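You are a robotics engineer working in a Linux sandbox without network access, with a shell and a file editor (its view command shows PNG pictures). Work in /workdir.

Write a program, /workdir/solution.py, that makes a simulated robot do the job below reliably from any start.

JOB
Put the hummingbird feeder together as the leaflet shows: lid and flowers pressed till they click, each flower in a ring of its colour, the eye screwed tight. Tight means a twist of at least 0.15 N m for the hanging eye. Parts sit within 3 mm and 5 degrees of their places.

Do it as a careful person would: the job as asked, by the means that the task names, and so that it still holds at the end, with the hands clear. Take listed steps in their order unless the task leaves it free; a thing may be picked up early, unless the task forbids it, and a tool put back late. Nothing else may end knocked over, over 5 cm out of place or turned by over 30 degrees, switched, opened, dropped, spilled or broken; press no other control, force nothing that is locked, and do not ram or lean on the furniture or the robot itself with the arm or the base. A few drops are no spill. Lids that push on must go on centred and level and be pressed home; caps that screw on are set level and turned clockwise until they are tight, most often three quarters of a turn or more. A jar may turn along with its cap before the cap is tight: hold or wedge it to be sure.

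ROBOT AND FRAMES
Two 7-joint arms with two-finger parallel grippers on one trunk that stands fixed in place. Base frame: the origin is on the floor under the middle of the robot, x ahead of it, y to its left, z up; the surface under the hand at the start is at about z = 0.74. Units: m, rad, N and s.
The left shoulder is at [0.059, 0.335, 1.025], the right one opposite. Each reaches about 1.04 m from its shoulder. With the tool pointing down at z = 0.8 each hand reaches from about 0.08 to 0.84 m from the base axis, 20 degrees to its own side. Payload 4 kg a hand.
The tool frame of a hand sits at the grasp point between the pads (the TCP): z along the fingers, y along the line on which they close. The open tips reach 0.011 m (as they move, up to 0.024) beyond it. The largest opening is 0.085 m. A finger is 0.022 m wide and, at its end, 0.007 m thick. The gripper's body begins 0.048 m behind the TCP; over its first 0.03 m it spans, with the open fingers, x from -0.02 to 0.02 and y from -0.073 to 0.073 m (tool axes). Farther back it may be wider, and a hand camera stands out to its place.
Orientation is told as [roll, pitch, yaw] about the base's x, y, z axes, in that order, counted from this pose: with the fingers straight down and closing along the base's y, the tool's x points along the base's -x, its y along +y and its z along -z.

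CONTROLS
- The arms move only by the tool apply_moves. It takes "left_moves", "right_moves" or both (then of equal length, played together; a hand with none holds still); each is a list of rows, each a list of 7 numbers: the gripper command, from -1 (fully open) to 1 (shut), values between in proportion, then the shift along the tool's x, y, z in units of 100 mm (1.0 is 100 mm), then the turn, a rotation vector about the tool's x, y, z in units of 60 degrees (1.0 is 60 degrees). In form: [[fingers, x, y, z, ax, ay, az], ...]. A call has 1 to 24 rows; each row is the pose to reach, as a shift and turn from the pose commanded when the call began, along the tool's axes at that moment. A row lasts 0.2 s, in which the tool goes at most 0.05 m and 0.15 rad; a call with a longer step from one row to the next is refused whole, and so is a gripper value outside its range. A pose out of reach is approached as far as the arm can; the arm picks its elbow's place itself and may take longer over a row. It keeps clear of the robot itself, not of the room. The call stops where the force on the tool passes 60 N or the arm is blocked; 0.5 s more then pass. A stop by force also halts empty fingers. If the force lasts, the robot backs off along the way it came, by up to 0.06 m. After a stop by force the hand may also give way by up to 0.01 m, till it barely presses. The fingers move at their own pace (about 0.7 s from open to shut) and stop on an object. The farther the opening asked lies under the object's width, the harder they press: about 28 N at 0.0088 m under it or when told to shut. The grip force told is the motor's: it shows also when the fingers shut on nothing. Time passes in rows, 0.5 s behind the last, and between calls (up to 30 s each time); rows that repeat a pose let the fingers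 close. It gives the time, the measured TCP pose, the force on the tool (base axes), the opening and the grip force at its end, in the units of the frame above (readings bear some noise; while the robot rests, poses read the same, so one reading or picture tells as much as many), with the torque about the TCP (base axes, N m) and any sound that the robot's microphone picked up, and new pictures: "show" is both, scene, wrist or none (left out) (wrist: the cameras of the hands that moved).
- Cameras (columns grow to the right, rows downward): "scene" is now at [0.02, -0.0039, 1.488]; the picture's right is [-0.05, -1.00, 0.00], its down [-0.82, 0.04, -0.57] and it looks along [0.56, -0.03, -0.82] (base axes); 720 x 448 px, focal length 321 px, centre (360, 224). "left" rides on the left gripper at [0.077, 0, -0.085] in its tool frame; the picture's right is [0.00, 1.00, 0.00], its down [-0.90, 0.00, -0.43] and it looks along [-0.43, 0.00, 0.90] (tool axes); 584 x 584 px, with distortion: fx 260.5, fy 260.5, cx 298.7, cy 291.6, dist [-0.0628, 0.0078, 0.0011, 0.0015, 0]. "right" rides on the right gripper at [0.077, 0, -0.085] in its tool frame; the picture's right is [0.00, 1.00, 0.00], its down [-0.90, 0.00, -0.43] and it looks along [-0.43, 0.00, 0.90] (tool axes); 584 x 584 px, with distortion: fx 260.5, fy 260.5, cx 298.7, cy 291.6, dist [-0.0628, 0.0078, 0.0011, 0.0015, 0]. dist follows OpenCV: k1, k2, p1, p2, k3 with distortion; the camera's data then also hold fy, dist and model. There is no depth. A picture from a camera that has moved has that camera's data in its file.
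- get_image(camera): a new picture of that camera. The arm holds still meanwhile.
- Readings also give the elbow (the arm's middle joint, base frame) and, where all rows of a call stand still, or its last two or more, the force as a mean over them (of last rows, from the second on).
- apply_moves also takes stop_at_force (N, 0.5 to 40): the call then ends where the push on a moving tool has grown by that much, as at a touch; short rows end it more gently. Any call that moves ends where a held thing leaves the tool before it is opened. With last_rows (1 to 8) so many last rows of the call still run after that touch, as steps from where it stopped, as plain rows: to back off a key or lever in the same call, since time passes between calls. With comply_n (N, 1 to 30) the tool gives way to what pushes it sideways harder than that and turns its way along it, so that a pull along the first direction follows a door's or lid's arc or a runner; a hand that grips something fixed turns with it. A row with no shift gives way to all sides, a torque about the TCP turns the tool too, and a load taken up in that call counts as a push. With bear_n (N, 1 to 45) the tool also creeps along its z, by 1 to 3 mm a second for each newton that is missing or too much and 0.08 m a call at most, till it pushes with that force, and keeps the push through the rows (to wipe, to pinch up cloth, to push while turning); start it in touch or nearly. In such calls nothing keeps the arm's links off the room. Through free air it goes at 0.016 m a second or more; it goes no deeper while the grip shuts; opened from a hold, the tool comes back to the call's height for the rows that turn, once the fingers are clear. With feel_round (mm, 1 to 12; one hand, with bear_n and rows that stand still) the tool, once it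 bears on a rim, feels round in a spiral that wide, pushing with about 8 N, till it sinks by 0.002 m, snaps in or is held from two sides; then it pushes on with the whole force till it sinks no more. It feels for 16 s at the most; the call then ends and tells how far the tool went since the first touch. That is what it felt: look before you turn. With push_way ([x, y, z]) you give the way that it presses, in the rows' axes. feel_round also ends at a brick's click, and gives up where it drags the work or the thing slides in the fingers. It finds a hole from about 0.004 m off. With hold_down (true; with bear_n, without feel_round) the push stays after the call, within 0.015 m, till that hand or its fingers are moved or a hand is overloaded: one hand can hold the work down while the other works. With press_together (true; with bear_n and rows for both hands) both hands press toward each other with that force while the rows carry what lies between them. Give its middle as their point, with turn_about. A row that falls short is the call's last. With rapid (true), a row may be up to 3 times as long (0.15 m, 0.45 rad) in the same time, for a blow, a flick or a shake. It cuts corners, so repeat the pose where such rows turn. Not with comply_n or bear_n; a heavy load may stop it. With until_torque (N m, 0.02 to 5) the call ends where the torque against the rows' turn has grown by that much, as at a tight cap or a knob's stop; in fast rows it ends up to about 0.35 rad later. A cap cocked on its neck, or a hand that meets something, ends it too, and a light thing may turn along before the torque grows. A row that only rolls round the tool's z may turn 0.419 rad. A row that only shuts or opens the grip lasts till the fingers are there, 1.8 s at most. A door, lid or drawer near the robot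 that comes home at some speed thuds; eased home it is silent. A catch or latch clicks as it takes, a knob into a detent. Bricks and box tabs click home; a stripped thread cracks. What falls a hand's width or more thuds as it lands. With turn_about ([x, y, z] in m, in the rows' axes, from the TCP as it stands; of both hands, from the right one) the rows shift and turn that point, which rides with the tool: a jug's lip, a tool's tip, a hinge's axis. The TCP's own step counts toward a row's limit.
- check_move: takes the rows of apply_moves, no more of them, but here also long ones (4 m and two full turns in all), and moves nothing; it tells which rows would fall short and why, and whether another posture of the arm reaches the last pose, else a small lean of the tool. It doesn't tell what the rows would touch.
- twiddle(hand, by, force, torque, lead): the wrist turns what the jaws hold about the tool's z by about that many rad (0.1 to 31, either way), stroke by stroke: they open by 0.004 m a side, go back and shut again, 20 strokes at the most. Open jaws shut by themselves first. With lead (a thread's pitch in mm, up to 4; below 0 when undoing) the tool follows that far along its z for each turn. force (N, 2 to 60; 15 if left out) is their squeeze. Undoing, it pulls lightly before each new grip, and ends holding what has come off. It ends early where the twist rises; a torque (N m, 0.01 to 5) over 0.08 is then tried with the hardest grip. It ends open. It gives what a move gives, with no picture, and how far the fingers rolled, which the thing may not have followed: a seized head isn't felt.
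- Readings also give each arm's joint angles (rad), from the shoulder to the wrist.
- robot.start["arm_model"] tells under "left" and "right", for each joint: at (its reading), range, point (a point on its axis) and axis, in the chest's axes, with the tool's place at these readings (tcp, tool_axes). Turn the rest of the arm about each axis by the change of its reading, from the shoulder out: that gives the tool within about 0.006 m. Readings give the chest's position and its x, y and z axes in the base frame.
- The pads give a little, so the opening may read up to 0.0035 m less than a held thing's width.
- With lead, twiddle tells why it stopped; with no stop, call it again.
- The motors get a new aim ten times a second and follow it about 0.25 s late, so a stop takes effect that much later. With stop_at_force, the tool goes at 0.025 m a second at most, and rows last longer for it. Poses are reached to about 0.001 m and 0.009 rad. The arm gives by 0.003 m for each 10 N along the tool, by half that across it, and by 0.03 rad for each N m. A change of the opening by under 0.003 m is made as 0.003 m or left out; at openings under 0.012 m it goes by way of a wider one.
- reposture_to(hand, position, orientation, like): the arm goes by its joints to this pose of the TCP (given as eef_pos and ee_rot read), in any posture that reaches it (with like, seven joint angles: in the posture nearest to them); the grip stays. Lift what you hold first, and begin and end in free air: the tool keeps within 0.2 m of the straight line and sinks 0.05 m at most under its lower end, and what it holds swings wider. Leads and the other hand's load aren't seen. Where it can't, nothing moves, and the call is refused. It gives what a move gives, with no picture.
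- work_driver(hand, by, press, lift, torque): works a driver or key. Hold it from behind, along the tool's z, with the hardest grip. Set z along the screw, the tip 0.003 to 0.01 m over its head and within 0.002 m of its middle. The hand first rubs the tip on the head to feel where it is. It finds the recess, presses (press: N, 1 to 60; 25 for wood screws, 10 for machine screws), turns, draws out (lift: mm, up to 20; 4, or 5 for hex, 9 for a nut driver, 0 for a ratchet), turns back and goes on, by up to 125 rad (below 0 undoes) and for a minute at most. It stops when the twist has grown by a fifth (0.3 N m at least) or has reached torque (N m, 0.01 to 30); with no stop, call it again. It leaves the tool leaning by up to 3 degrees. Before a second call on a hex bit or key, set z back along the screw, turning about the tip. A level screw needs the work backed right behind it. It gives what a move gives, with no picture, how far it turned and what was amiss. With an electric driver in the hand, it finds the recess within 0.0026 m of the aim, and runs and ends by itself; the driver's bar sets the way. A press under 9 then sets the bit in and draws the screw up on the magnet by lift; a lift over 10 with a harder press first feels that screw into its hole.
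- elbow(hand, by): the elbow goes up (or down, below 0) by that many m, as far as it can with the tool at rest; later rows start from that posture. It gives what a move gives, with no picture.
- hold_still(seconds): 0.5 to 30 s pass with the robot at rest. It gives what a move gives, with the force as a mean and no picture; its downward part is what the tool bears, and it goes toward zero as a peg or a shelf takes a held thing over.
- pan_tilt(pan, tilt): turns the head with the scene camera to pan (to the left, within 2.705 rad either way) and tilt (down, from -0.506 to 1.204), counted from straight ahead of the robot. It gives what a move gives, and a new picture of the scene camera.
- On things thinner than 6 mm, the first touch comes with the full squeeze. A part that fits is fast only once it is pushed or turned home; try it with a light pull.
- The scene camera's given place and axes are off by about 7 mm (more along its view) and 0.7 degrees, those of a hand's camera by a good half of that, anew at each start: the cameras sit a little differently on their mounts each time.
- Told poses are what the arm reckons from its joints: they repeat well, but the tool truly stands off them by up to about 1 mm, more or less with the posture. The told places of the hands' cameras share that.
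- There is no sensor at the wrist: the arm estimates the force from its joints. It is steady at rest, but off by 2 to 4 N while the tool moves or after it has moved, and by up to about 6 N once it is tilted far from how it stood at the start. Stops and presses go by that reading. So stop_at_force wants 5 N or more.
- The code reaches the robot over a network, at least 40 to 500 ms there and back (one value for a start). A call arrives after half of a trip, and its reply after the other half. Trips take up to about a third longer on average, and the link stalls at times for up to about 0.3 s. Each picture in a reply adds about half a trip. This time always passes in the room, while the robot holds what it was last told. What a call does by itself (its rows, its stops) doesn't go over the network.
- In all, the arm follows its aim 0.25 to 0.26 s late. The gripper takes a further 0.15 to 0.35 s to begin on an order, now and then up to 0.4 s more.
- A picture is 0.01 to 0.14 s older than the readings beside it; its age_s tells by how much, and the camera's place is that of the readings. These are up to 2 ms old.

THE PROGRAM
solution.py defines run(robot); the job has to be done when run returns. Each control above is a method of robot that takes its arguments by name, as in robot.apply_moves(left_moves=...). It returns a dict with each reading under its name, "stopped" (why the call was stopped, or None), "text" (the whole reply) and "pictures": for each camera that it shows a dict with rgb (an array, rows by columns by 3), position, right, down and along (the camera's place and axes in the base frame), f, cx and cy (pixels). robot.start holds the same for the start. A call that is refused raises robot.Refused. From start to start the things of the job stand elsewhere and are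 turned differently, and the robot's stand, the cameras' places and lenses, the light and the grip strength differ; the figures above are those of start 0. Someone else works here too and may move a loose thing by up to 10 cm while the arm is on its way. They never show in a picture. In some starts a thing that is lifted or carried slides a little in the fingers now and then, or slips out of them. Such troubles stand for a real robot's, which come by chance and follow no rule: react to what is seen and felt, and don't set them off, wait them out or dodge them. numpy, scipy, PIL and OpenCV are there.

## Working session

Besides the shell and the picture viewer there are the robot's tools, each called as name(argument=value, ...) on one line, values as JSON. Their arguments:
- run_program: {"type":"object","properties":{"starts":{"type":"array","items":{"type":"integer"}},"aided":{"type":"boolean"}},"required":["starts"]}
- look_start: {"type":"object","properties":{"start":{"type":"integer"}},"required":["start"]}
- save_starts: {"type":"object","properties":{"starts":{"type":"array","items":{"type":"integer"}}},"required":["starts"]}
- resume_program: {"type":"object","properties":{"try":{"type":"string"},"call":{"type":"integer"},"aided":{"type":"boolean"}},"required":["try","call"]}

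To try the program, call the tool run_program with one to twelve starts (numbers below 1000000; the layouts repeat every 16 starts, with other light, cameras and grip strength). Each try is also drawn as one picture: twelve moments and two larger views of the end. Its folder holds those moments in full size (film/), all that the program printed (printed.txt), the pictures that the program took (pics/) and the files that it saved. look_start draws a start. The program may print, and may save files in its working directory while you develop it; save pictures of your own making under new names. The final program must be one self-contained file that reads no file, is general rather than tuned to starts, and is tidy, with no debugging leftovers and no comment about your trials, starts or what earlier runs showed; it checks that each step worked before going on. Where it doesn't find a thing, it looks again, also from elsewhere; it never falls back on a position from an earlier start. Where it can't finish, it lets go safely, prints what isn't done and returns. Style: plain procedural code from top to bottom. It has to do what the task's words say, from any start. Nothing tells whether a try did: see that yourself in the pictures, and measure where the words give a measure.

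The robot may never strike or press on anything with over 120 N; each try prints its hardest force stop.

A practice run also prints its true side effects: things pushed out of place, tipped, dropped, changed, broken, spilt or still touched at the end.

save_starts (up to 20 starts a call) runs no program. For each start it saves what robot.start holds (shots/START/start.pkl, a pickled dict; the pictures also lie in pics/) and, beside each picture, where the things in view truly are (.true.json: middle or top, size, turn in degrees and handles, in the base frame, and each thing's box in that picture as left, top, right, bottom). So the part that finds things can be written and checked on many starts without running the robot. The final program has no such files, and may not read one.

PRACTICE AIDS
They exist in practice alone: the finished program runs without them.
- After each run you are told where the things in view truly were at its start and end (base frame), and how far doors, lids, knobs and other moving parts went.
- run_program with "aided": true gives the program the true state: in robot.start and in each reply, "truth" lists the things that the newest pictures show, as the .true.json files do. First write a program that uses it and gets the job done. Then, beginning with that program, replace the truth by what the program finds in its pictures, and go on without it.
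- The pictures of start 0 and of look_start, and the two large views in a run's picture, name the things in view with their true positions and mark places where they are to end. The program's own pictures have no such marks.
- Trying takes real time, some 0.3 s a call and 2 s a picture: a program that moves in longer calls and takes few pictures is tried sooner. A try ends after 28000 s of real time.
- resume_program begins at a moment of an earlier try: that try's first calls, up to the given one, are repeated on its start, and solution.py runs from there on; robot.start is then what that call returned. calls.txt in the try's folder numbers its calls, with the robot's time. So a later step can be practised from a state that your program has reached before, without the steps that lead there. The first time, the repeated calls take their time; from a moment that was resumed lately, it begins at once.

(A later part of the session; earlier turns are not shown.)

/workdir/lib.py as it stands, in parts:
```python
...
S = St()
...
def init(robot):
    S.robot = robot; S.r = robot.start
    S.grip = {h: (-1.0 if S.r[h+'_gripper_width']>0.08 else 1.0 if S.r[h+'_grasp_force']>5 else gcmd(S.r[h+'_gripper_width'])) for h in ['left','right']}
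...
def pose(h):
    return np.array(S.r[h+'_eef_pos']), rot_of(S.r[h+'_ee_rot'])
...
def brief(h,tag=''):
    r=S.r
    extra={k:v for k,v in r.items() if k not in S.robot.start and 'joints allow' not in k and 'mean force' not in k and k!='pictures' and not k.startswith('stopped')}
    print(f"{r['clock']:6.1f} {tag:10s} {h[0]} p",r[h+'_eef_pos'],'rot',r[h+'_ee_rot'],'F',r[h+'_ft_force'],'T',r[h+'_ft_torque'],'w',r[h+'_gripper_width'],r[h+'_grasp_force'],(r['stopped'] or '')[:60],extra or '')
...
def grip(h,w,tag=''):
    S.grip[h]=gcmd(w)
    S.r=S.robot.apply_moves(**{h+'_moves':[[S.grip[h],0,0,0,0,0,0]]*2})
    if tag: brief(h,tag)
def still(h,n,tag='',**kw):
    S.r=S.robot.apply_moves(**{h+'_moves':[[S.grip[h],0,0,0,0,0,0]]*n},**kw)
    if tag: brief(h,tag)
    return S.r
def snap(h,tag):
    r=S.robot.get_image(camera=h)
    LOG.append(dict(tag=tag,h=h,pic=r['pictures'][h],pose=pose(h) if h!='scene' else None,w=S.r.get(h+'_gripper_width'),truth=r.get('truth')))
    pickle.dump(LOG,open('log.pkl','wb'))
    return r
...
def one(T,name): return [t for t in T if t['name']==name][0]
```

```bash
cd /workdir && cut -c1-250 runs/019_start11/printed.txt | sed 's/truth //' | grep -v "feeder dish" | head -70;  grep "feeder dish" runs/019_start11/printed.txt | awk '{printf "%s %s %s| ", $4,$5,$7}'
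```

```text
[-0.     -0.7854  2.0944]
 577.2 shut       r p [0.4517, -0.3005, 1.0002] rot [-0.004, -0.002, 2.288] F [0.6, 1.3, -1.3] T [-0.06, 0.39, -0.04] w 0.0 28.4  
 579.1 pre        r p [0.5019, -0.1278, 0.8612] rot [0.0, -0.785, 2.098] F [0.1, 0.1, -0.7] T [0.19, 0.26, 0.15] w 0.0 29.2  
 582.6 over       r p [0.4768, -0.0854, 0.8113] rot [-0.005, -0.782, 2.096] F [1.1, 0.4, 0.8] T [0.0, 0.2, 0.31] w 0.0 29.4  
     err [-0.0484  0.2085  0.2595]
 585.3 press      r p [0.4772, -0.0858, 0.8007] rot [-0.004, -0.784, 2.096] F [-1.5, 0.4, -0.8] T [0.2, 0.18, 0.08] w 0.0 32.1 stopped in row 8 (right hand): the force on the tool changed 
 586.7 turn       l p [0.4415, -0.0261, 0.8969] rot [-0.002, -0.002, -2.719] F [0.0, 1.2, -1.2] T [-0.1, -0.16, 0.19] w 0.0061 41.1  
      hanging eye [0.442, -0.025, 0.873] -156.0 0 [0.849, 0.897] 
 588.2 turn       l p [0.4415, -0.026, 0.8968] rot [-0.002, -0.004, -2.822] F [-0.9, 0.9, -1.6] T [0.07, -0.07, 0.12] w 0.0061 40.5  
      hanging eye [0.442, -0.025, 0.873] -162.0 0 [0.849, 0.897] 
 589.6 turn       l p [0.4415, -0.0263, 0.8969] rot [-0.004, -0.003, -2.92] F [-0.9, 1.6, 1.1] T [0.14, -0.09, -0.01] w 0.0061 40.6  
      hanging eye [0.442, -0.026, 0.873] -167.0 0 [0.849, 0.897] 
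 591.0 turn       l p [0.4414, -0.0263, 0.8969] rot [-0.003, -0.002, -3.02] F [-0.4, 0.5, -0.6] T [-0.05, -0.15, 0.09] w 0.0061 40.1  
      hanging eye [0.442, -0.026, 0.873] -173.0 0 [0.849, 0.897] 
 592.4 turn       l p [0.4414, -0.0259, 0.8968] rot [-0.002, -0.002, -3.121] F [-1.6, 1.0, 0.1] T [-0.04, -0.35, 0.01] w 0.0061 40.7  
      hanging eye [0.442, -0.025, 0.873] -179.0 0 [0.849, 0.897] 
 593.9 turn       l p [0.4418, -0.0259, 0.8968] rot [-0.002, -0.003, 3.068] F [-1.5, 1.5, -1.0] T [-0.1, -0.35, 0.01] w 0.0061 40.5  
      hanging eye [0.443, -0.026, 0.873] 176.0 0 [0.849, 0.897] 
 595.4 turn       l p [0.4418, -0.0261, 0.8969] rot [-0.002, -0.004, 2.965] F [-1.6, 2.2, -0.6] T [0.13, -0.28, 0.16] w 0.0061 40.8  
      hanging eye [0.443, -0.026, 0.873] 170.0 0 [0.849, 0.897] 
 596.8 turn       l p [0.4417, -0.0262, 0.8969] rot [-0.002, -0.004, 2.862] F [-0.4, 1.6, 0.1] T [-0.07, -0.06, 0.14] w 0.0061 40.1  
      hanging eye [0.443, -0.026, 0.873] 164.0 0 [0.849, 0.897] 
 598.2 turn       l p [0.4416, -0.0263, 0.8969] rot [-0.004, -0.003, 2.765] F [-0.2, 2.8, -0.2] T [-0.28, -0.03, 0.14] w 0.0061 40.9  
      hanging eye [0.443, -0.026, 0.873] 159.0 0 [0.849, 0.897] 
 599.7 turn       l p [0.4417, -0.026, 0.8968] rot [-0.002, -0.003, 2.665] F [-0.2, 1.4, -0.8] T [-0.17, -0.03, 0.1] w 0.0061 41.0  
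      hanging eye [0.443, -0.026, 0.873] 153.0 0 [0.849, 0.897] 
 601.1 turn       l p [0.4417, -0.0264, 0.8969] rot [-0.004, -0.005, 2.567] F [-1.3, 1.4, -1.8] T [-0.02, -0.2, -0.06] w 0.0061 40.6  
      hanging eye [0.442, -0.026, 0.873] 147.0 0 [0.849, 0.897] 
 602.5 turn       l p [0.4417, -0.0262, 0.8968] rot [-0.002, -0.005, 2.466] F [-0.3, 1.1, -1.1] T [-0.12, -0.18, 0.16] w 0.0061 40.4  
      hanging eye [0.442, -0.026, 0.873] 141.0 0 [0.849, 0.897] 
 604.0 turn       l p [0.4418, -0.026, 0.8968] rot [0.0, -0.003, 2.363] F [-0.9, 1.6, -1.7] T [-0.05, -0.16, 0.06] w 0.0061 40.5  
      hanging eye [0.442, -0.026, 0.873] 136.0 0 [0.849, 0.897] 
 605.4 turn       l p [0.4416, -0.0264, 0.8969] rot [-0.004, -0.005, 2.264] F [-1.4, 3.2, -0.9] T [-0.03, -0.3, 0.04] w 0.0061 40.9  
      hanging eye [0.442, -0.026, 0.873] 130.0 0 [0.849, 0.897] 
 606.8 turn       l p [0.4418, -0.0263, 0.8968] rot [-0.002, -0.006, 2.163] F [-0.9, 3.7, 0.4] T [-0.24, -0.18, 0.07] w 0.0061 40.5  
      hanging eye [0.442, -0.026, 0.873] 124.0 0 [0.849, 0.897] 
 608.3 turn       l p [0.4416, -0.0264, 0.8968] rot [0.0, -0.005, 2.066] F [-0.6, 3.2, -0.5] T [-0.04, -0.25, 0.14] w 0.0061 40.8  
      hanging eye [0.442, -0.027, 0.873] 119.0 0 [0.849, 0.897] 
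 609.7 turn       l p [0.4416, -0.0265, 0.8968] rot [0.0, -0.005, 1.963] F [-1.1, 3.6, 1.1] T [-0.15, -0.25, -0.02] w 0.0061 40.6  
      hanging eye [0.442, -0.027, 0.873] 113.0 0 [0.849, 0.897] 
 611.1 turn       l p [0.4418, -0.026, 0.8966] rot [0.002, -0.003, 1.868] F [-2.3, 1.8, 0.6] T [-0.18, -0.54, -0.03] w 0.0061 41.0  
      hanging eye [0.442, -0.026, 0.873] 107.0 0 [0.849, 0.896] 
 612.6 turn       l p [0.4418, -0.0262, 0.8966] rot [0.001, -0.003, 1.763] F [-1.1, 1.6, -0.4] T [-0.18, -0.17, 0.0] w 0.0061 41.3  
      hanging eye [0.442, -0.027, 0.873] 101.0 0 [0.849, 0.896] 
 614.0 turn       l p [0.4419, -0.0261, 0.8966] rot [0.002, -0.004, 1.662] F [-1.6, 0.6, -1.3] T [-0.09, -0.24, 0.06] w 0.0061 40.9  
      hanging eye [0.442, -0.026, 0.873] 95.0 0 [0.849, 0.896] 
 615.5 turn       l p [0.442, -0.0261, 0.8967] rot [0.002, -0.004, 1.564] F [-1.7, 0.5, -0.3] T [0.01, -0.49, 0.11] w 0.0061 40.5  
      hanging eye [0.442, -0.026, 0.873] 90.0 0 [0.849, 0.896] 
 616.9 turn       l p [0.4423, -0.0263, 0.8966] rot [0.0, -0.002, 1.464] F [-0.2, 1.1, -1.0] T [0.04, -0.35, 0.05] w 0.0061 41.0  
      hanging eye [0.442, -0.027, 0.873] 84.0 0 [0.849, 0.896] 
 618.4 turn       l p [0.442, -0.0265, 0.8966] rot [0.004, -0.002, 1.366] F [2.8, 1.4, -0.3] T [-0.16, 0.14, 0.12] w 0.0061 40.2  
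      hanging eye [0.442, -0.027, 0.873] 79.0 0 [0.849, 0.896] 
 619.8 turn       l p [0.4421, -0.0266, 0.8966] rot [0.004, -0.001, 1.268] F [0.6, 1.5, -0.5] T [-0.31, -0.02, 0.06] w 0.0061 40.3  
      hanging eye [0.442, -0.027, 0.873] 73.0 0 [0.849, 0.896] 
 619.8            r p [0.477, -0.0856, 0.8007] rot [-0.004, -0.782, 2.096] F [-2.0, 0.3, -0.9] T [0.2, 0.15, 0.06] w 0.0 29.3  
clock: 619.8
left_eef_pos: [0.4421, -0.0266, 0.8966]
left_ee_rot: [0.004, -0.001, 1.268]
left_ft_force: [0.6, 1.5, -0.5]
left_ft_torque: [-0.31, -0.02, 0.06]
left_gripper_width: 0.0061
left_grasp_force: 40.3
left_joint angles: [1.299, 0.819, 1.026, 1.477, -0.716, 1.257, 1.686]
left_elbow: [0.1521, 0.0329, 1.308]
right_eef_pos: [0.477, -0.0856, 0.8007]
right_ee_rot: [-0.004, -0.782, 2.096]
right_ft_force: [-2.0, 0.3, -0.9]
right_ft_torque: [0.2, 0.15, 0.06]
right_gripper_width: 0.0
right_grasp_force: 29.3
[0.442, -0.025, -72.0| [0.442, -0.025, -72.0| [0.442, -0.025, -72.0| [0.442, -0.025, -72.0| [0.442, -0.025, -72.0| [0.442, -0.025, -72.0| [0.442, -0.025, -72.0| [0.443, -0.025, -73.0| [0.443, -0.026, -73.0| [0.443, -0.026, -73.0| [0.443, -0.026, -72.0| [0.443, -0.026, -72.0| [0.442, -0.026, -72.0| [0.442, -0.026, -72.0| [0.442, -0.026, -72.0| [0.442, -0.026, -72.0| [0.442, -0.026, -72.0| [0.442, -0.026, -72.0| [0.442, -0.026, -72.0| [0.442, -0.026, -72.0| [0.442, -0.026, -72.0| [0.442, -0.026, -72.0| [0.442, -0.026, -72.0| [0.442, -0.027, -73.0| [0.442, -0.027, -75.0| [0.442, -0.027, -76.0| 
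```

```bash
cd /workdir && tail -1 runs/019_start11/calls.txt; cat > solution.py <<'EOF'
exec(open('/workdir/lib.py').read())
def turn(h,ang,step=0.3,drop=0.0,tag='turn',rest=0,**kw):
    n=int(np.ceil(abs(ang)/step))
    S.r=S.robot.apply_moves(**{h+'_moves':[[S.grip[h],0,0,float(drop*10*min(i+1,n)/n),0,0,float(ang*min(i+1,n)/n/np.radians(60))] for i in range(n+rest)]},**kw)
    brief(h,tag)
def run(robot):
    init(robot)
    h='right'
    R=pose(h)[1]
    still(h,6,'hold',bear_n=25,hold_down=True,push_way=[float(x) for x in R.T@-Z])
    print(S.r['text'].split('\n')[-1])
    h='left'
    for k in range(24):
        turn(h,0.1,0.05,drop=0.00002)
        T=snap(h,'turn')['truth']
        e=one(T,'hanging eye'); d=one(T,'feeder dish')
        print('          dish',d['centre'],d['yaw'],d['tilt'],'rel',(e['yaw']-d['yaw'])%360,'right F',S.r['right_ft_force'],S.r['right_eef_pos'])
    brief('right')
EOF
```

```text
449 620.0 s get_image
```

resume_program(try="019_start11", call=449, aided=true)

```text
start 11: the program ran to its end; ended at 657 s after 49 calls; force stops 0; side effects: hum lid is still touched; hum eye is still touched; picture: runs/020_start11/film.png
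truly, at the start (base frame, m): feeder dish middle [0.438, -0.022, 0.8], turned -72.0 degrees; perch ring middle [0.489, -0.25, 0.746], turned 99.0 degrees; spacer tube middle [0.613, -0.049, 0.757], turned 5.0 degrees; ant moat middle [0.747, -0.043, 0.752], turned 101.0 degrees; red feeder lid middle [0.506, 0.19, 0.752], turned 179.0 degrees; yellow feeder flower middle [0.678, 0.372, 0.752], turned 70.0 degrees; white feeder flower middle [0.575, 0.346, 0.752], turned -176.0 degrees; yellow feeder flower middle [0.617, 0.0, 0.752], turned -55.0 degrees; white feeder flower middle [0.802, 0.231, 0.752], turned -22.0 degrees; yellow feeder flower middle [0.688, 0.058, 0.752], turned 65.0 degrees; white feeder flower middle [0.677, -0.001, 0.752], turned 152.0 degrees; hanging eye middle [0.763, -0.218, 0.749], turned 105.0 degrees; flower rack middle [0.71, 0.17, 0.748], turned -90.0 degrees; thumb nut middle [0.6, -0.5, 0.747], turned -90.0 degrees; lamp crown middle [0.5, -0.525, 0.776], turned -90.0 degrees
truly, at the end (base frame, m): feeder dish middle [0.455, -0.025, 0.805], turned -94.0 degrees; perch ring middle [0.454, -0.024, 0.787], turned 67.0 degrees; spacer tube middle [0.456, -0.026, 0.812], turned -18.0 degrees; ant moat middle [0.454, -0.028, 0.841], turned 74.0 degrees; red feeder lid middle [0.456, -0.023, 0.783], turned 156.0 degrees; yellow feeder flower middle [0.678, 0.372, 0.752], turned 70.0 degrees; white feeder flower middle [0.575, 0.346, 0.752], turned -176.0 degrees; yellow feeder flower middle [0.617, 0.0, 0.752], turned -55.0 degrees; white feeder flower middle [0.802, 0.231, 0.752], turned -22.0 degrees; yellow feeder flower middle [0.688, 0.058, 0.752], turned 65.0 degrees; white feeder flower middle [0.677, -0.001, 0.752],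 turned 152.0 degrees; hanging eye middle [0.453, -0.032, 0.877], turned -32.0 degrees; flower rack middle [0.71, 0.17, 0.748], turned -90.0 degrees; thumb nut middle [0.6, -0.5, 0.747], turned -90.0 degrees; lamp crown middle [0.5, -0.525, 0.776], turned -90.0 degrees; leaflet middle [0.929, -0.04, 0.873], turned -90.0 degrees
] w 0.0081 42.1  {'right_still pressing with': 25}
          dish [0.447, -0.023, 0.8] -84.0 0 rel 73.0 right F [-8.8, -3.1, 25.0] [0.4756, -0.0849, 0.8004]
 646.4 turn       l p [0.4482, -0.0236, 0.8966] rot [0.009, -0.005, -0.396] F [8.6, 0.7, -1.6] T [-0.06, -0.61, 1.0] w 0.0087 41.6  {'right_still pressing with': 25}
          dish [0.448, -0.023, 0.8] -85.0 0 rel 70.0 right F [-9.2, -3.6, 25.3] [0.4752, -0.085, 0.8002]
 647.8 turn       l p [0.4488, -0.0238, 0.8968] rot [0.007, -0.005, -0.498] F [8.5, -0.1, -1.0] T [0.02, -0.58, 1.18] w 0.0096 42.0  {'right_still pressing with': 25}
          dish [0.449, -0.023, 0.8] -86.0 0 rel 67.0 right F [-9.8, -4.3, 25.5] [0.475, -0.0854, 0.8002]
 649.4 turn       l p [0.4492, -0.0237, 0.8969] rot [0.005, -0.007, -0.595] F [9.4, 0.4, -0.2] T [-0.08, -0.68, 1.11] w 0.0107 41.9  {'right_still pressing with': 25}
          dish [0.45, -0.023, 0.8] -87.0 0 rel 65.0 right F [-10.3, -4.8, 25.9] [0.4748, -0.0859, 0.8003]
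 650.8 turn       l p [0.4486, -0.0238, 0.8971] rot [0.007, -0.007, -0.695] F [9.6, 0.7, -0.8] T [-0.17, -0.28, 1.1] w 0.0128 41.9  {'right_still pressing with': 25}
          dish [0.45, -0.023, 0.8] -88.0 1 rel 65.0 right F [-10.2, -5.4, 26.3] [0.4745, -0.086, 0.8004]
 652.4 turn       l p [0.4494, -0.0232, 0.8971] rot [0.007, -0.005, -0.791] F [9.1, 0.4, -0.5] T [-0.04, -0.69, 1.22] w 0.0139 41.8  {'right_still pressing with': 25}
          dish [0.451, -0.022, 0.8] -89.0 1 rel 63.0 right F [-10.4, -5.7, 25.3] [0.4743, -0.0864, 0.8003]
 653.8 turn       l p [0.4453, -0.0254, 0.8992] rot [-0.007, -0.005, -0.908] F [5.4, 0.8, 1.2] T [-0.38, 0.04, 0.76] w 0.0113 41.3  {'right_still pressing with': 25}
          dish [0.454, -0.024, 0.803] -92.0 4 rel 63.0 right F [-9.2, -8.2, 25.4] [0.4746, -0.0874, 0.8002]
 655.5 turn       l p [0.4448, -0.0257, 0.8995] rot [-0.012, -0.009, -1.016] F [3.6, 0.6, 1.8] T [-0.21, 0.13, 0.8] w 0.0116 41.8  {'right_still pressing with': 25}
          dish [0.454, -0.025, 0.804] -93.0 5 rel 63.0 right F [-8.8, -9.3, 24.9] [0.4748, -0.0877, 0.7999]
 657.0 turn       l p [0.4452, -0.0257, 0.9001] rot [-0.014, -0.005, -1.108] F [4.8, 1.2, 3.3] T [-0.49, 0.36, 0.6] w 0.0119 41.8  {'right_still pressing with': 25}
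          dish [0.455, -0.025, 0.805] -94.0 6 rel 62.0 right F [-9.2, -10.6, 25.2] [0.4749, -0.0879, 0.8001]
 657.0            r p [0.4749, -0.0879, 0.8001] rot [0.0, -0.791, 2.101] F [-9.2, -10.6, 25.2] T [0.51, 0.6, 0.14] w 0.0 31.7  {'right_still pressing with': 25}
```

```bash
cd /workdir && cut -c1-250 runs/020_start11/printed.txt | sed 's/l p .*rot//' | head -70
```

```text
 622.0 hold       r p [0.4773, -0.0854, 0.8002] rot [-0.009, -0.792, 2.107] F [-6.0, -2.2, 23.4] T [0.25, 0.36, 0.18] w 0.0 31.9  {'right_still pressing with': 25}
head pan, tilt: [-0.148, 0.958]
 623.1 turn        [0.001, -0.003, 1.173] F [3.6, -1.1, -0.7] T [-0.18, -0.22, 0.28] w 0.0061 41.2  {'right_still pressing with': 25}
          dish [0.442, -0.027, 0.8] -75.0 0 rel 143.0 right F [-5.7, -2.0, 23.5] [0.4774, -0.0852, 0.8002]
 624.6 turn        [0.002, -0.004, 1.074] F [3.5, -0.6, -0.6] T [-0.33, -0.07, 0.37] w 0.0061 40.1  {'right_still pressing with': 25}
          dish [0.442, -0.026, 0.8] -75.0 0 rel 137.0 right F [-5.7, -1.8, 23.7] [0.4774, -0.0847, 0.8001]
 626.0 turn        [0.002, -0.003, 0.978] F [2.9, 2.0, -0.7] T [-0.29, -0.23, 0.35] w 0.0061 41.0  {'right_still pressing with': 25}
          dish [0.442, -0.026, 0.8] -76.0 0 rel 132.0 right F [-5.6, -1.8, 24.2] [0.4774, -0.0846, 0.8002]
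 627.4 turn        [0.004, -0.004, 0.88] F [2.0, 0.9, -0.9] T [-0.38, -0.15, 0.34] w 0.0061 40.6  {'right_still pressing with': 25}
          dish [0.442, -0.026, 0.8] -76.0 0 rel 127.0 right F [-5.7, -1.6, 24.1] [0.4773, -0.0845, 0.8002]
 628.9 turn        [0.004, -0.003, 0.782] F [2.1, 1.0, 0.2] T [-0.37, -0.35, 0.51] w 0.0061 41.0  {'right_still pressing with': 25}
          dish [0.442, -0.026, 0.8] -76.0 0 rel 121.0 right F [-5.7, -1.5, 24.0] [0.4773, -0.0844, 0.8001]
 630.4 turn        [0.003, -0.002, 0.682] F [2.6, 0.5, -1.8] T [-0.05, -0.2, 0.6] w 0.0061 40.8  {'right_still pressing with': 25}
          dish [0.442, -0.026, 0.8] -76.0 0 rel 116.0 right F [-5.7, -1.2, 23.7] [0.4773, -0.0842, 0.8001]
 631.8 turn        [0.003, -0.002, 0.579] F [2.5, 0.2, -1.9] T [-0.07, -0.1, 0.54] w 0.0061 41.0  {'right_still pressing with': 25}
          dish [0.442, -0.025, 0.8] -76.0 0 rel 110.0 right F [-5.7, -0.9, 23.7] [0.4773, -0.0842, 0.8004]
 633.3 turn        [0.007, -0.001, 0.485] F [2.9, -0.6, -0.5] T [-0.08, -0.31, 0.63] w 0.0061 41.1  {'right_still pressing with': 25}
          dish [0.443, -0.025, 0.8] -76.0 0 rel 105.0 right F [-5.9, -0.9, 23.8] [0.4772, -0.0841, 0.8004]
 634.7 turn        [0.005, -0.002, 0.391] F [3.1, 1.3, -0.3] T [-0.15, -0.24, 0.59] w 0.0064 40.8  {'right_still pressing with': 25}
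          dish [0.443, -0.025, 0.8] -77.0 0 rel 100.0 right F [-6.0, -1.0, 23.9] [0.4771, -0.0841, 0.8004]
 636.3 turn        [0.007, -0.002, 0.286] F [3.7, 0.5, -1.4] T [0.04, -0.42, 0.76] w 0.0064 40.5  {'right_still pressing with': 25}
          dish [0.443, -0.025, 0.8] -77.0 0 rel 95.0 right F [-6.3, -1.3, 24.3] [0.477, -0.0841, 0.8004]
 637.7 turn        [0.005, -0.002, 0.188] F [4.3, 0.6, -0.9] T [0.12, -0.32, 0.79] w 0.0064 40.7  {'right_still pressing with': 25}
          dish [0.444, -0.024, 0.8] -79.0 0 rel 91.0 right F [-6.7, -1.3, 24.2] [0.4766, -0.0843, 0.8002]
 639.2 turn        [0.007, 0.0, 0.093] F [5.3, 1.3, -0.2] T [0.1, -0.44, 0.89] w 0.0064 41.1  {'right_still pressing with': 25}
          dish [0.445, -0.024, 0.8] -79.0 0 rel 86.0 right F [-7.2, -1.4, 24.2] [0.4764, -0.0843, 0.8002]
 640.6 turn        [0.007, -0.002, -0.003] F [6.0, 1.2, -1.0] T [-0.02, -0.2, 0.9] w 0.0064 41.2  {'right_still pressing with': 25}
          dish [0.445, -0.023, 0.8] -81.0 0 rel 83.0 right F [-7.5, -1.9, 24.5] [0.4762, -0.0846, 0.8003]
 642.1 turn        [0.009, -0.002, -0.105] F [7.9, 0.6, -0.7] T [0.05, -0.23, 0.96] w 0.0067 41.1  {'right_still pressing with': 25}
          dish [0.446, -0.023, 0.8] -82.0 0 rel 78.0 right F [-8.0, -2.3, 24.7] [0.476, -0.0845, 0.8005]
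 643.5 turn        [0.01, -0.005, -0.202] F [9.7, 1.4, -1.4] T [-0.17, -0.25, 0.95] w 0.0075 41.7  {'right_still pressing with': 25}
          dish [0.447, -0.023, 0.8] -82.0 0 rel 75.0 right F [-8.6, -2.6, 25.2] [0.4759, -0.0846, 0.8005]
 645.0 turn        [0.011, -0.007, -0.298] F [8.6, 0.7, -1.1] T [-0.06, -0.34, 0.99] w 0.0081 42.1  {'right_still pressing with': 25}
          dish [0.447, -0.023, 0.8] -84.0 0 rel 73.0 right F [-8.8, -3.1, 25.0] [0.4756, -0.0849, 0.8004]
 646.4 turn        [0.009, -0.005, -0.396] F [8.6, 0.7, -1.6] T [-0.06, -0.61, 1.0] w 0.0087 41.6  {'right_still pressing with': 25}
          dish [0.448, -0.023, 0.8] -85.0 0 rel 70.0 right F [-9.2, -3.6, 25.3] [0.4752, -0.085, 0.8002]
 647.8 turn        [0.007, -0.005, -0.498] F [8.5, -0.1, -1.0] T [0.02, -0.58, 1.18] w 0.0096 42.0  {'right_still pressing with': 25}
          dish [0.449, -0.023, 0.8] -86.0 0 rel 67.0 right F [-9.8, -4.3, 25.5] [0.475, -0.0854, 0.8002]
 649.4 turn        [0.005, -0.007, -0.595] F [9.4, 0.4, -0.2] T [-0.08, -0.68, 1.11] w 0.0107 41.9  {'right_still pressing with': 25}
          dish [0.45, -0.023, 0.8] -87.0 0 rel 65.0 right F [-10.3, -4.8, 25.9] [0.4748, -0.0859, 0.8003]
 650.8 turn        [0.007, -0.007, -0.695] F [9.6, 0.7, -0.8] T [-0.17, -0.28, 1.1] w 0.0128 41.9  {'right_still pressing with': 25}
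          dish [0.45, -0.023, 0.8] -88.0 1 rel 65.0 right F [-10.2, -5.4, 26.3] [0.4745, -0.086, 0.8004]
 652.4 turn        [0.007, -0.005, -0.791] F [9.1, 0.4, -0.5] T [-0.04, -0.69, 1.22] w 0.0139 41.8  {'right_still pressing with': 25}
          dish [0.451, -0.022, 0.8] -89.0 1 rel 63.0 right F [-10.4, -5.7, 25.3] [0.4743, -0.0864, 0.8003]
 653.8 turn        [-0.007, -0.005, -0.908] F [5.4, 0.8, 1.2] T [-0.38, 0.04, 0.76] w 0.0113 41.3  {'right_still pressing with': 25}
          dish [0.454, -0.024, 0.803] -92.0 4 rel 63.0 right F [-9.2, -8.2, 25.4] [0.4746, -0.0874, 0.8002]
 655.5 turn        [-0.012, -0.009, -1.016] F [3.6, 0.6, 1.8] T [-0.21, 0.13, 0.8] w 0.0116 41.8  {'right_still pressing with': 25}
          dish [0.454, -0.025, 0.804] -93.0 5 rel 63.0 right F [-8.8, -9.3, 24.9] [0.4748, -0.0877, 0.7999]
 657.0 turn        [-0.014, -0.005, -1.108] F [4.8, 1.2, 3.3] T [-0.49, 0.36, 0.6] w 0.0119 41.8  {'right_still pressing with': 25}
          dish [0.455, -0.025, 0.805] -94.0 6 rel 62.0 right F [-9.2, -10.6, 25.2] [0.4749, -0.0879, 0.8001]
 657.0            r p [0.4749, -0.0879, 0.8001] rot [0.0, -0.791, 2.101] F [-9.2, -10.6, 25.2] T [0.51, 0.6, 0.14] w 0.0 31.7  {'right_still pressing with': 25}
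```

save_starts(starts=[100,101,102,103,104,105,106,107,108,109,110,111,112,113,114,115,116,117,118,119])

```text
shots/100: start.pkl, pics/000_scene.true.json, pics/000_right.true.json, pics/000_left.true.json
shots/101: start.pkl, pics/000_scene.true.json, pics/000_right.true.json, pics/000_left.true.json
shots/102: start.pkl, pics/000_scene.true.json, pics/000_right.true.json, pics/000_left.true.json
shots/103: start.pkl, pics/000_scene.true.json, pics/000_right.true.json, pics/000_left.true.json
shots/104: start.pkl, pics/000_scene.true.json, pics/000_right.true.json, pics/000_left.true.json
shots/105: start.pkl, pics/000_scene.true.json, pics/000_right.true.json, pics/000_left.true.json
shots/106: start.pkl, pics/000_scene.true.json, pics/000_right.true.json, pics/000_left.true.json
shots/107: start.pkl, pics/000_scene.true.json, pics/000_right.true.json, pics/000_left.true.json
shots/108: start.pkl, pics/000_scene.true.json, pics/000_right.true.json, pics/000_left.true.json
shots/109: start.pkl, pics/000_scene.true.json, pics/000_right.true.json, pics/000_left.true.json
shots/110: start.pkl, pics/000_scene.true.json, pics/000_right.true.json, pics/000_left.true.json
shots/111: start.pkl, pics/000_scene.true.json, pics/000_right.true.json, pics/000_left.true.json
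shots/112: start.pkl, pics/000_scene.true.json, pics/000_right.true.json, pics/000_left.true.json
shots/113: start.pkl, pics/000_scene.true.json, pics/000_right.true.json, pics/000_left.true.json
shots/114: start.pkl, pics/000_scene.true.json, pics/000_right.true.json, pics/000_left.true.json
shots/115: start.pkl, pics/000_scene.true.json, pics/000_right.true.json, pics/000_left.true.json
shots/116: start.pkl, pics/000_scene.true.json, pics/000_right.true.json, pics/000_left.true.json
shots/117: start.pkl, pics/000_scene.true.json, pics/000_right.true.json, pics/000_left.true.json
shots/118: start.pkl, pics/000_scene.true.json, pics/000_right.true.json, pics/000_left.true.json
shots/119: start.pkl, pics/000_scene.true.json, pics/000_right.true.json, pics/000_left.true.json
```

```bash
cd /workdir && ls shots/100 shots/100/pics && cat shots/100/pics/*left.true.json | head -c 900; python3 -c "
import pickle,cv2,numpy as np
ims=[]
for s in list(range(100,120)):
    d=pickle.load(open(f'shots/{s}/start.pkl','rb'))
    h='left' if s%2 else 'right'
    im=d['pictures'][h]['rgb'][...,::-1][60:420,50:530].copy()
    cv2.putText(im,str(s),(5,25),0,0.8,(255,0,255),2)
    ims.append(cv2.resize(im,(384,288),interpolation=cv2.INTER_AREA))
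cv2.imwrite('pics/a.png',np.vstack([np.hstack(ims[i:i+4]) for i in range(0,20,4)]))
"
```

```text
shots/100:
pics
start.pkl

shots/100/pics:
000_left.json
000_left.png
000_left.true.json
000_right.json
000_right.png
000_right.true.json
000_scene.json
000_scene.png
000_scene.true.json
{"time_s": 0.0, "things": [{"name": "feeder dish", "centre": [0.5, -0.03, 0.8], "size": [0.144, 0.144, 0.12], "yaw": 115.0, "tilt": 0, "foot_top_z": [0.74, 0.86], "box": [21, 186, 151, 302]}, {"name": "perch ring", "centre": [0.56, -0.287, 0.746], "size": [0.197, 0.197, 0.015], "yaw": 174.0, "tilt": 0, "foot_top_z": [0.739, 0.754], "box": [-15, 244, 27, 341]}, {"name": "spacer tube", "centre": [0.773, -0.4, 0.757], "size": [0.018, 0.018, 0.035], "yaw": -82.0, "tilt": 0, "foot_top_z": [0.74, 0.775]}, {"name": "ant moat", "centre": [0.763, -0.17, 0.752], "size": [0.056, 0.055, 0.024], "yaw": 51.0, "tilt": 0, "foot_top_z": [0.74, 0.764], "box": [56, 375, 96, 407]}, {"name": "red feeder lid", "centre": [0.408, 0.244, 0.752], "size": [0.152, 0.152, 0.024], "yaw": -110.0, "tilt": 0, "foot_top_z": [0.74, 0.764], "box": [240, 82, 377, 228]}, {"name": "yellow feeder flower", "centre": [0.798, 0.1
```

View /workdir/pics/a.png

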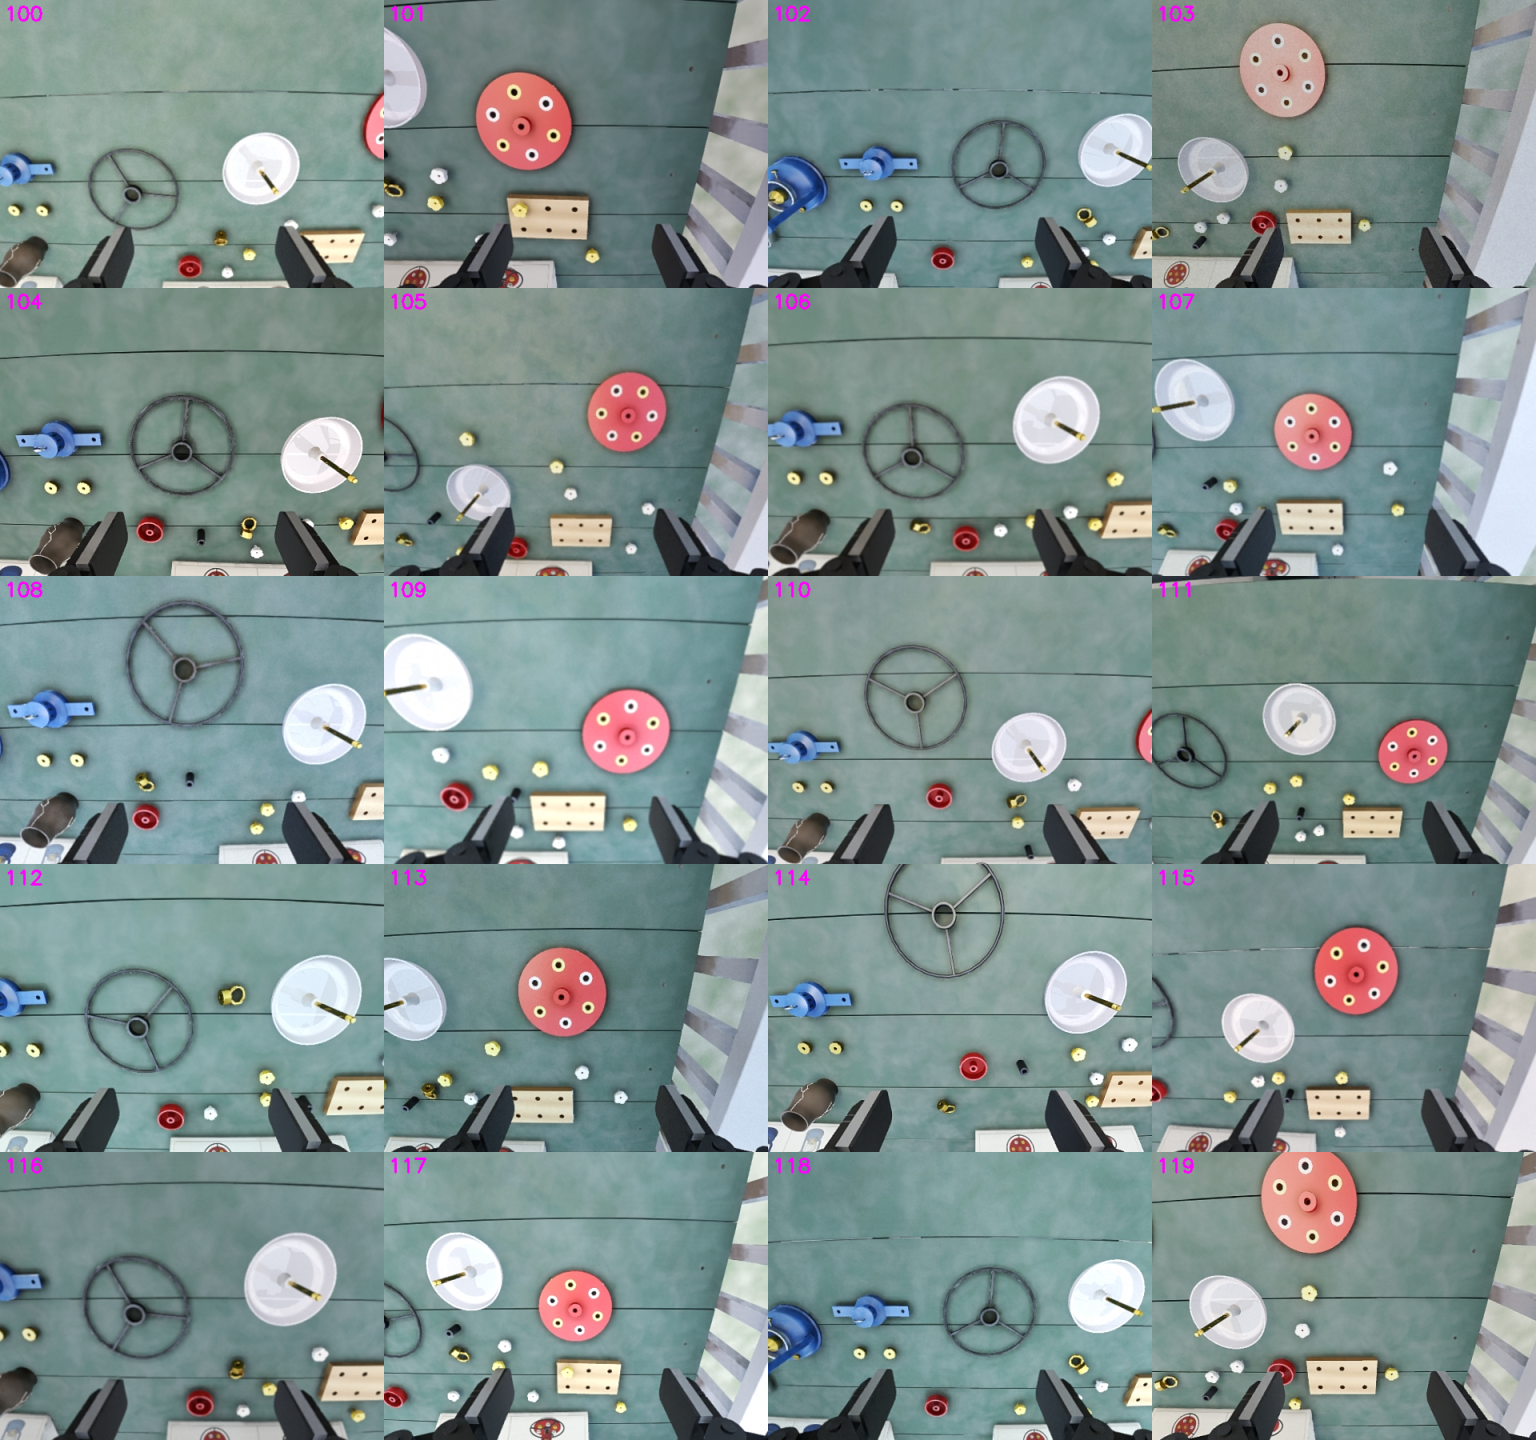

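```bash
cd /workdir && python3 -c "
import pickle,json,glob,numpy as np
d=pickle.load(open('shots/100/start.pkl','rb'))
for h in ['left','right']:
    m=d['arm_model'][h]
    print(h,m.keys() if isinstance(m,dict) else type(m))
    for k,v in m.items():
        if isinstance(v,list) and isinstance(v[0],dict):
            for j in v: print('  ',j)
        else: print('  ',k,v)
print([k for k in d if k!='pictures'])
for s in range(16):
    T={}
    for f in glob.glob(f'shots/{s}/pics/*.true.json'):
        for t in json.load(open(f))['things']: T[(t['name'],tuple(t['centre']))]=t
    T=list(T.values())
    job=[t for t in T if any(k in t['name'] for k in ['feeder','perch','spacer','moat','eye'])]
    oth=[t for t in T if t not in job and 'rack' not in t['name'] and 'leaflet' not in t['name']]
    best=sorted((round(np.hypot(*(np.array(a['centre'])-b['centre'])[:2]),3),a['name'],b['name']) for a in job for b in oth)
    print(s,len(job),best[:2],[(t['name'],t['centre'][:2]) for t in oth if 'globe' in t['name'] or 'chimney' in t['name']])
print(set((t['name'],tuple(t['size'])) for t in oth))
"
```

```text
left dict_keys(['at', 'range', 'point', 'axis', 'slides', 'tcp', 'tool_axes'])
   at [-0.31678, 0.49114, -0.82048, 1.57062, 0.3728, 1.23971, 2.57401]
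   range [[-3.05433, 3.05433], [-2.19911, 2.19911], [-3.05433, 3.05433], [0.03491, 2.53073], [-3.05433, 3.05433], [-2.04204, 2.04204], [-3.05433, 3.05433]]
   point [[0.06, 0.33, -0.1284], [0.0583, 0.3351, 0.0], [0.1506, 0.3721, 0.1855], [0.2424, 0.3976, 0.3732], [0.4064, 0.2863, 0.3084], [0.491, 0.2324, 0.2743], [0.4914, 0.2319, 0.1069]]
   axis [[0.0, 0.0, -1.0], [-0.3115, 0.9502, 0.0], [0.4482, 0.1469, 0.8818], [0.4005, 0.8489, -0.345], [0.7993, -0.5077, -0.3215], [0.5362, 0.8441, -0.0001], [0.0031, -0.0021, -1.0]]
   slides [False, False, False, False, False, False, False]
   tcp [0.4918, 0.2316, -0.0351]
   tool_axes [[-1.0, -0.0017, -0.0031], [-0.0017, 1.0, -0.0021], [0.0031, -0.0021, -1.0]]
right dict_keys(['at', 'range', 'point', 'axis', 'slides', 'tcp', 'tool_axes'])
   at [0.01065, 0.34104, -0.63094, 1.50186, 0.20281, 1.36467, 2.48605]
   range [[-3.05433, 3.05433], [-2.19911, 2.19911], [-3.05433, 3.05433], [0.03491, 2.53073], [-3.05433, 3.05433], [-2.04204, 2.04204], [-3.05433, 3.05433]]
   point [[0.06, -0.33, -0.1284], [0.0601, -0.3354, 0.0], [0.1305, -0.341, 0.1983], [0.1973, -0.3351, 0.3978], [0.3554, -0.2057, 0.3564], [0.4375, -0.1423, 0.3347], [0.4374, -0.1421, 0.1673]]
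   axis [[0.0, 0.0, 1.0], [-0.0106, 0.9999, 0.0], [-0.3345, -0.0035, -0.9424], [-0.5645, 0.8015, 0.1973], [-0.7759, -0.5968, 0.2046], [-0.6096, 0.7927, 0.0002], [0.0, -0.0003, 1.0]]
   slides [False, False, False, False, False, False, False]
   tcp [0.4374, -0.1421, 0.0252]
   tool_axes [[-1.0, -0.0001, 0.0], [-0.0001, 1.0, 0.0003], [0.0, 0.0003, -1.0]]
['stopped', 'text', 'clock', 'left_eef_pos', 'left_ee_rot', 'left_ft_force', 'left_ft_torque', 'left_gripper_width', 'left_grasp_force', 'left_joint angles', 'left_elbow', 'right_eef_pos', 'right_ee_rot', 'right_ft_force', 'right_ft_torque', 'right_gripper_width', 'right_grasp_force', 'right_joint angles', 'right_elbow', 'chest position', 'chest axes', 'head pan, tilt', 'arm_model']
0 12 [(np.float64(0.213), 'perch ring', 'thumb nut'), (np.float64(0.301), 'ant moat', 'thumb nut')] []
1 12 [] []
2 12 [] []
3 12 [] []
4 12 [(np.float64(0.2), 'spacer tube', 'thumb nut'), (np.float64(0.217), 'perch ring', 'thumb nut')] []
5 12 [(np.float64(0.205), 'perch ring', 'thumb nut'), (np.float64(0.234), 'ant moat', 'thumb nut')] []
6 12 [(np.float64(0.179), 'ant moat', 'thumb nut'), (np.float64(0.238), 'perch ring', 'thumb nut')] []
7 12 [] []
8 12 [(np.float64(0.163), 'ant moat', 'thumb nut'), (np.float64(0.214), 'perch ring', 'thumb nut')] []
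9 12 [(np.float64(0.223), 'perch ring', 'thumb nut'), (np.float64(0.227), 'perch ring', 'lamp crown')] []
10 12 [(np.float64(0.184), 'perch ring', 'thumb nut'), (np.float64(0.212), 'perch ring', 'lamp crown')] []
11 12 [(np.float64(0.274), 'perch ring', 'thumb nut'), (np.float64(0.275), 'perch ring', 'lamp crown')] []
12 12 [(np.float64(0.221), 'hanging eye', 'lamp crown'), (np.float64(0.249), 'perch ring', 'lamp crown')] []
13 12 [(np.float64(0.239), 'hanging eye', 'thumb nut'), (np.float64(0.246), 'perch ring', 'lamp crown')] []
14 12 [(np.float64(0.261), 'ant moat', 'thumb nut'), (np.float64(0.264), 'perch ring', 'lamp crown')] []
15 12 [(np.float64(0.242), 'perch ring', 'thumb nut'), (np.float64(0.251), 'perch ring', 'lamp crown')] []
{('thumb nut', (0.026, 0.026, 0.014)), ('lamp crown', (0.16, 0.067, 0.072))}
```

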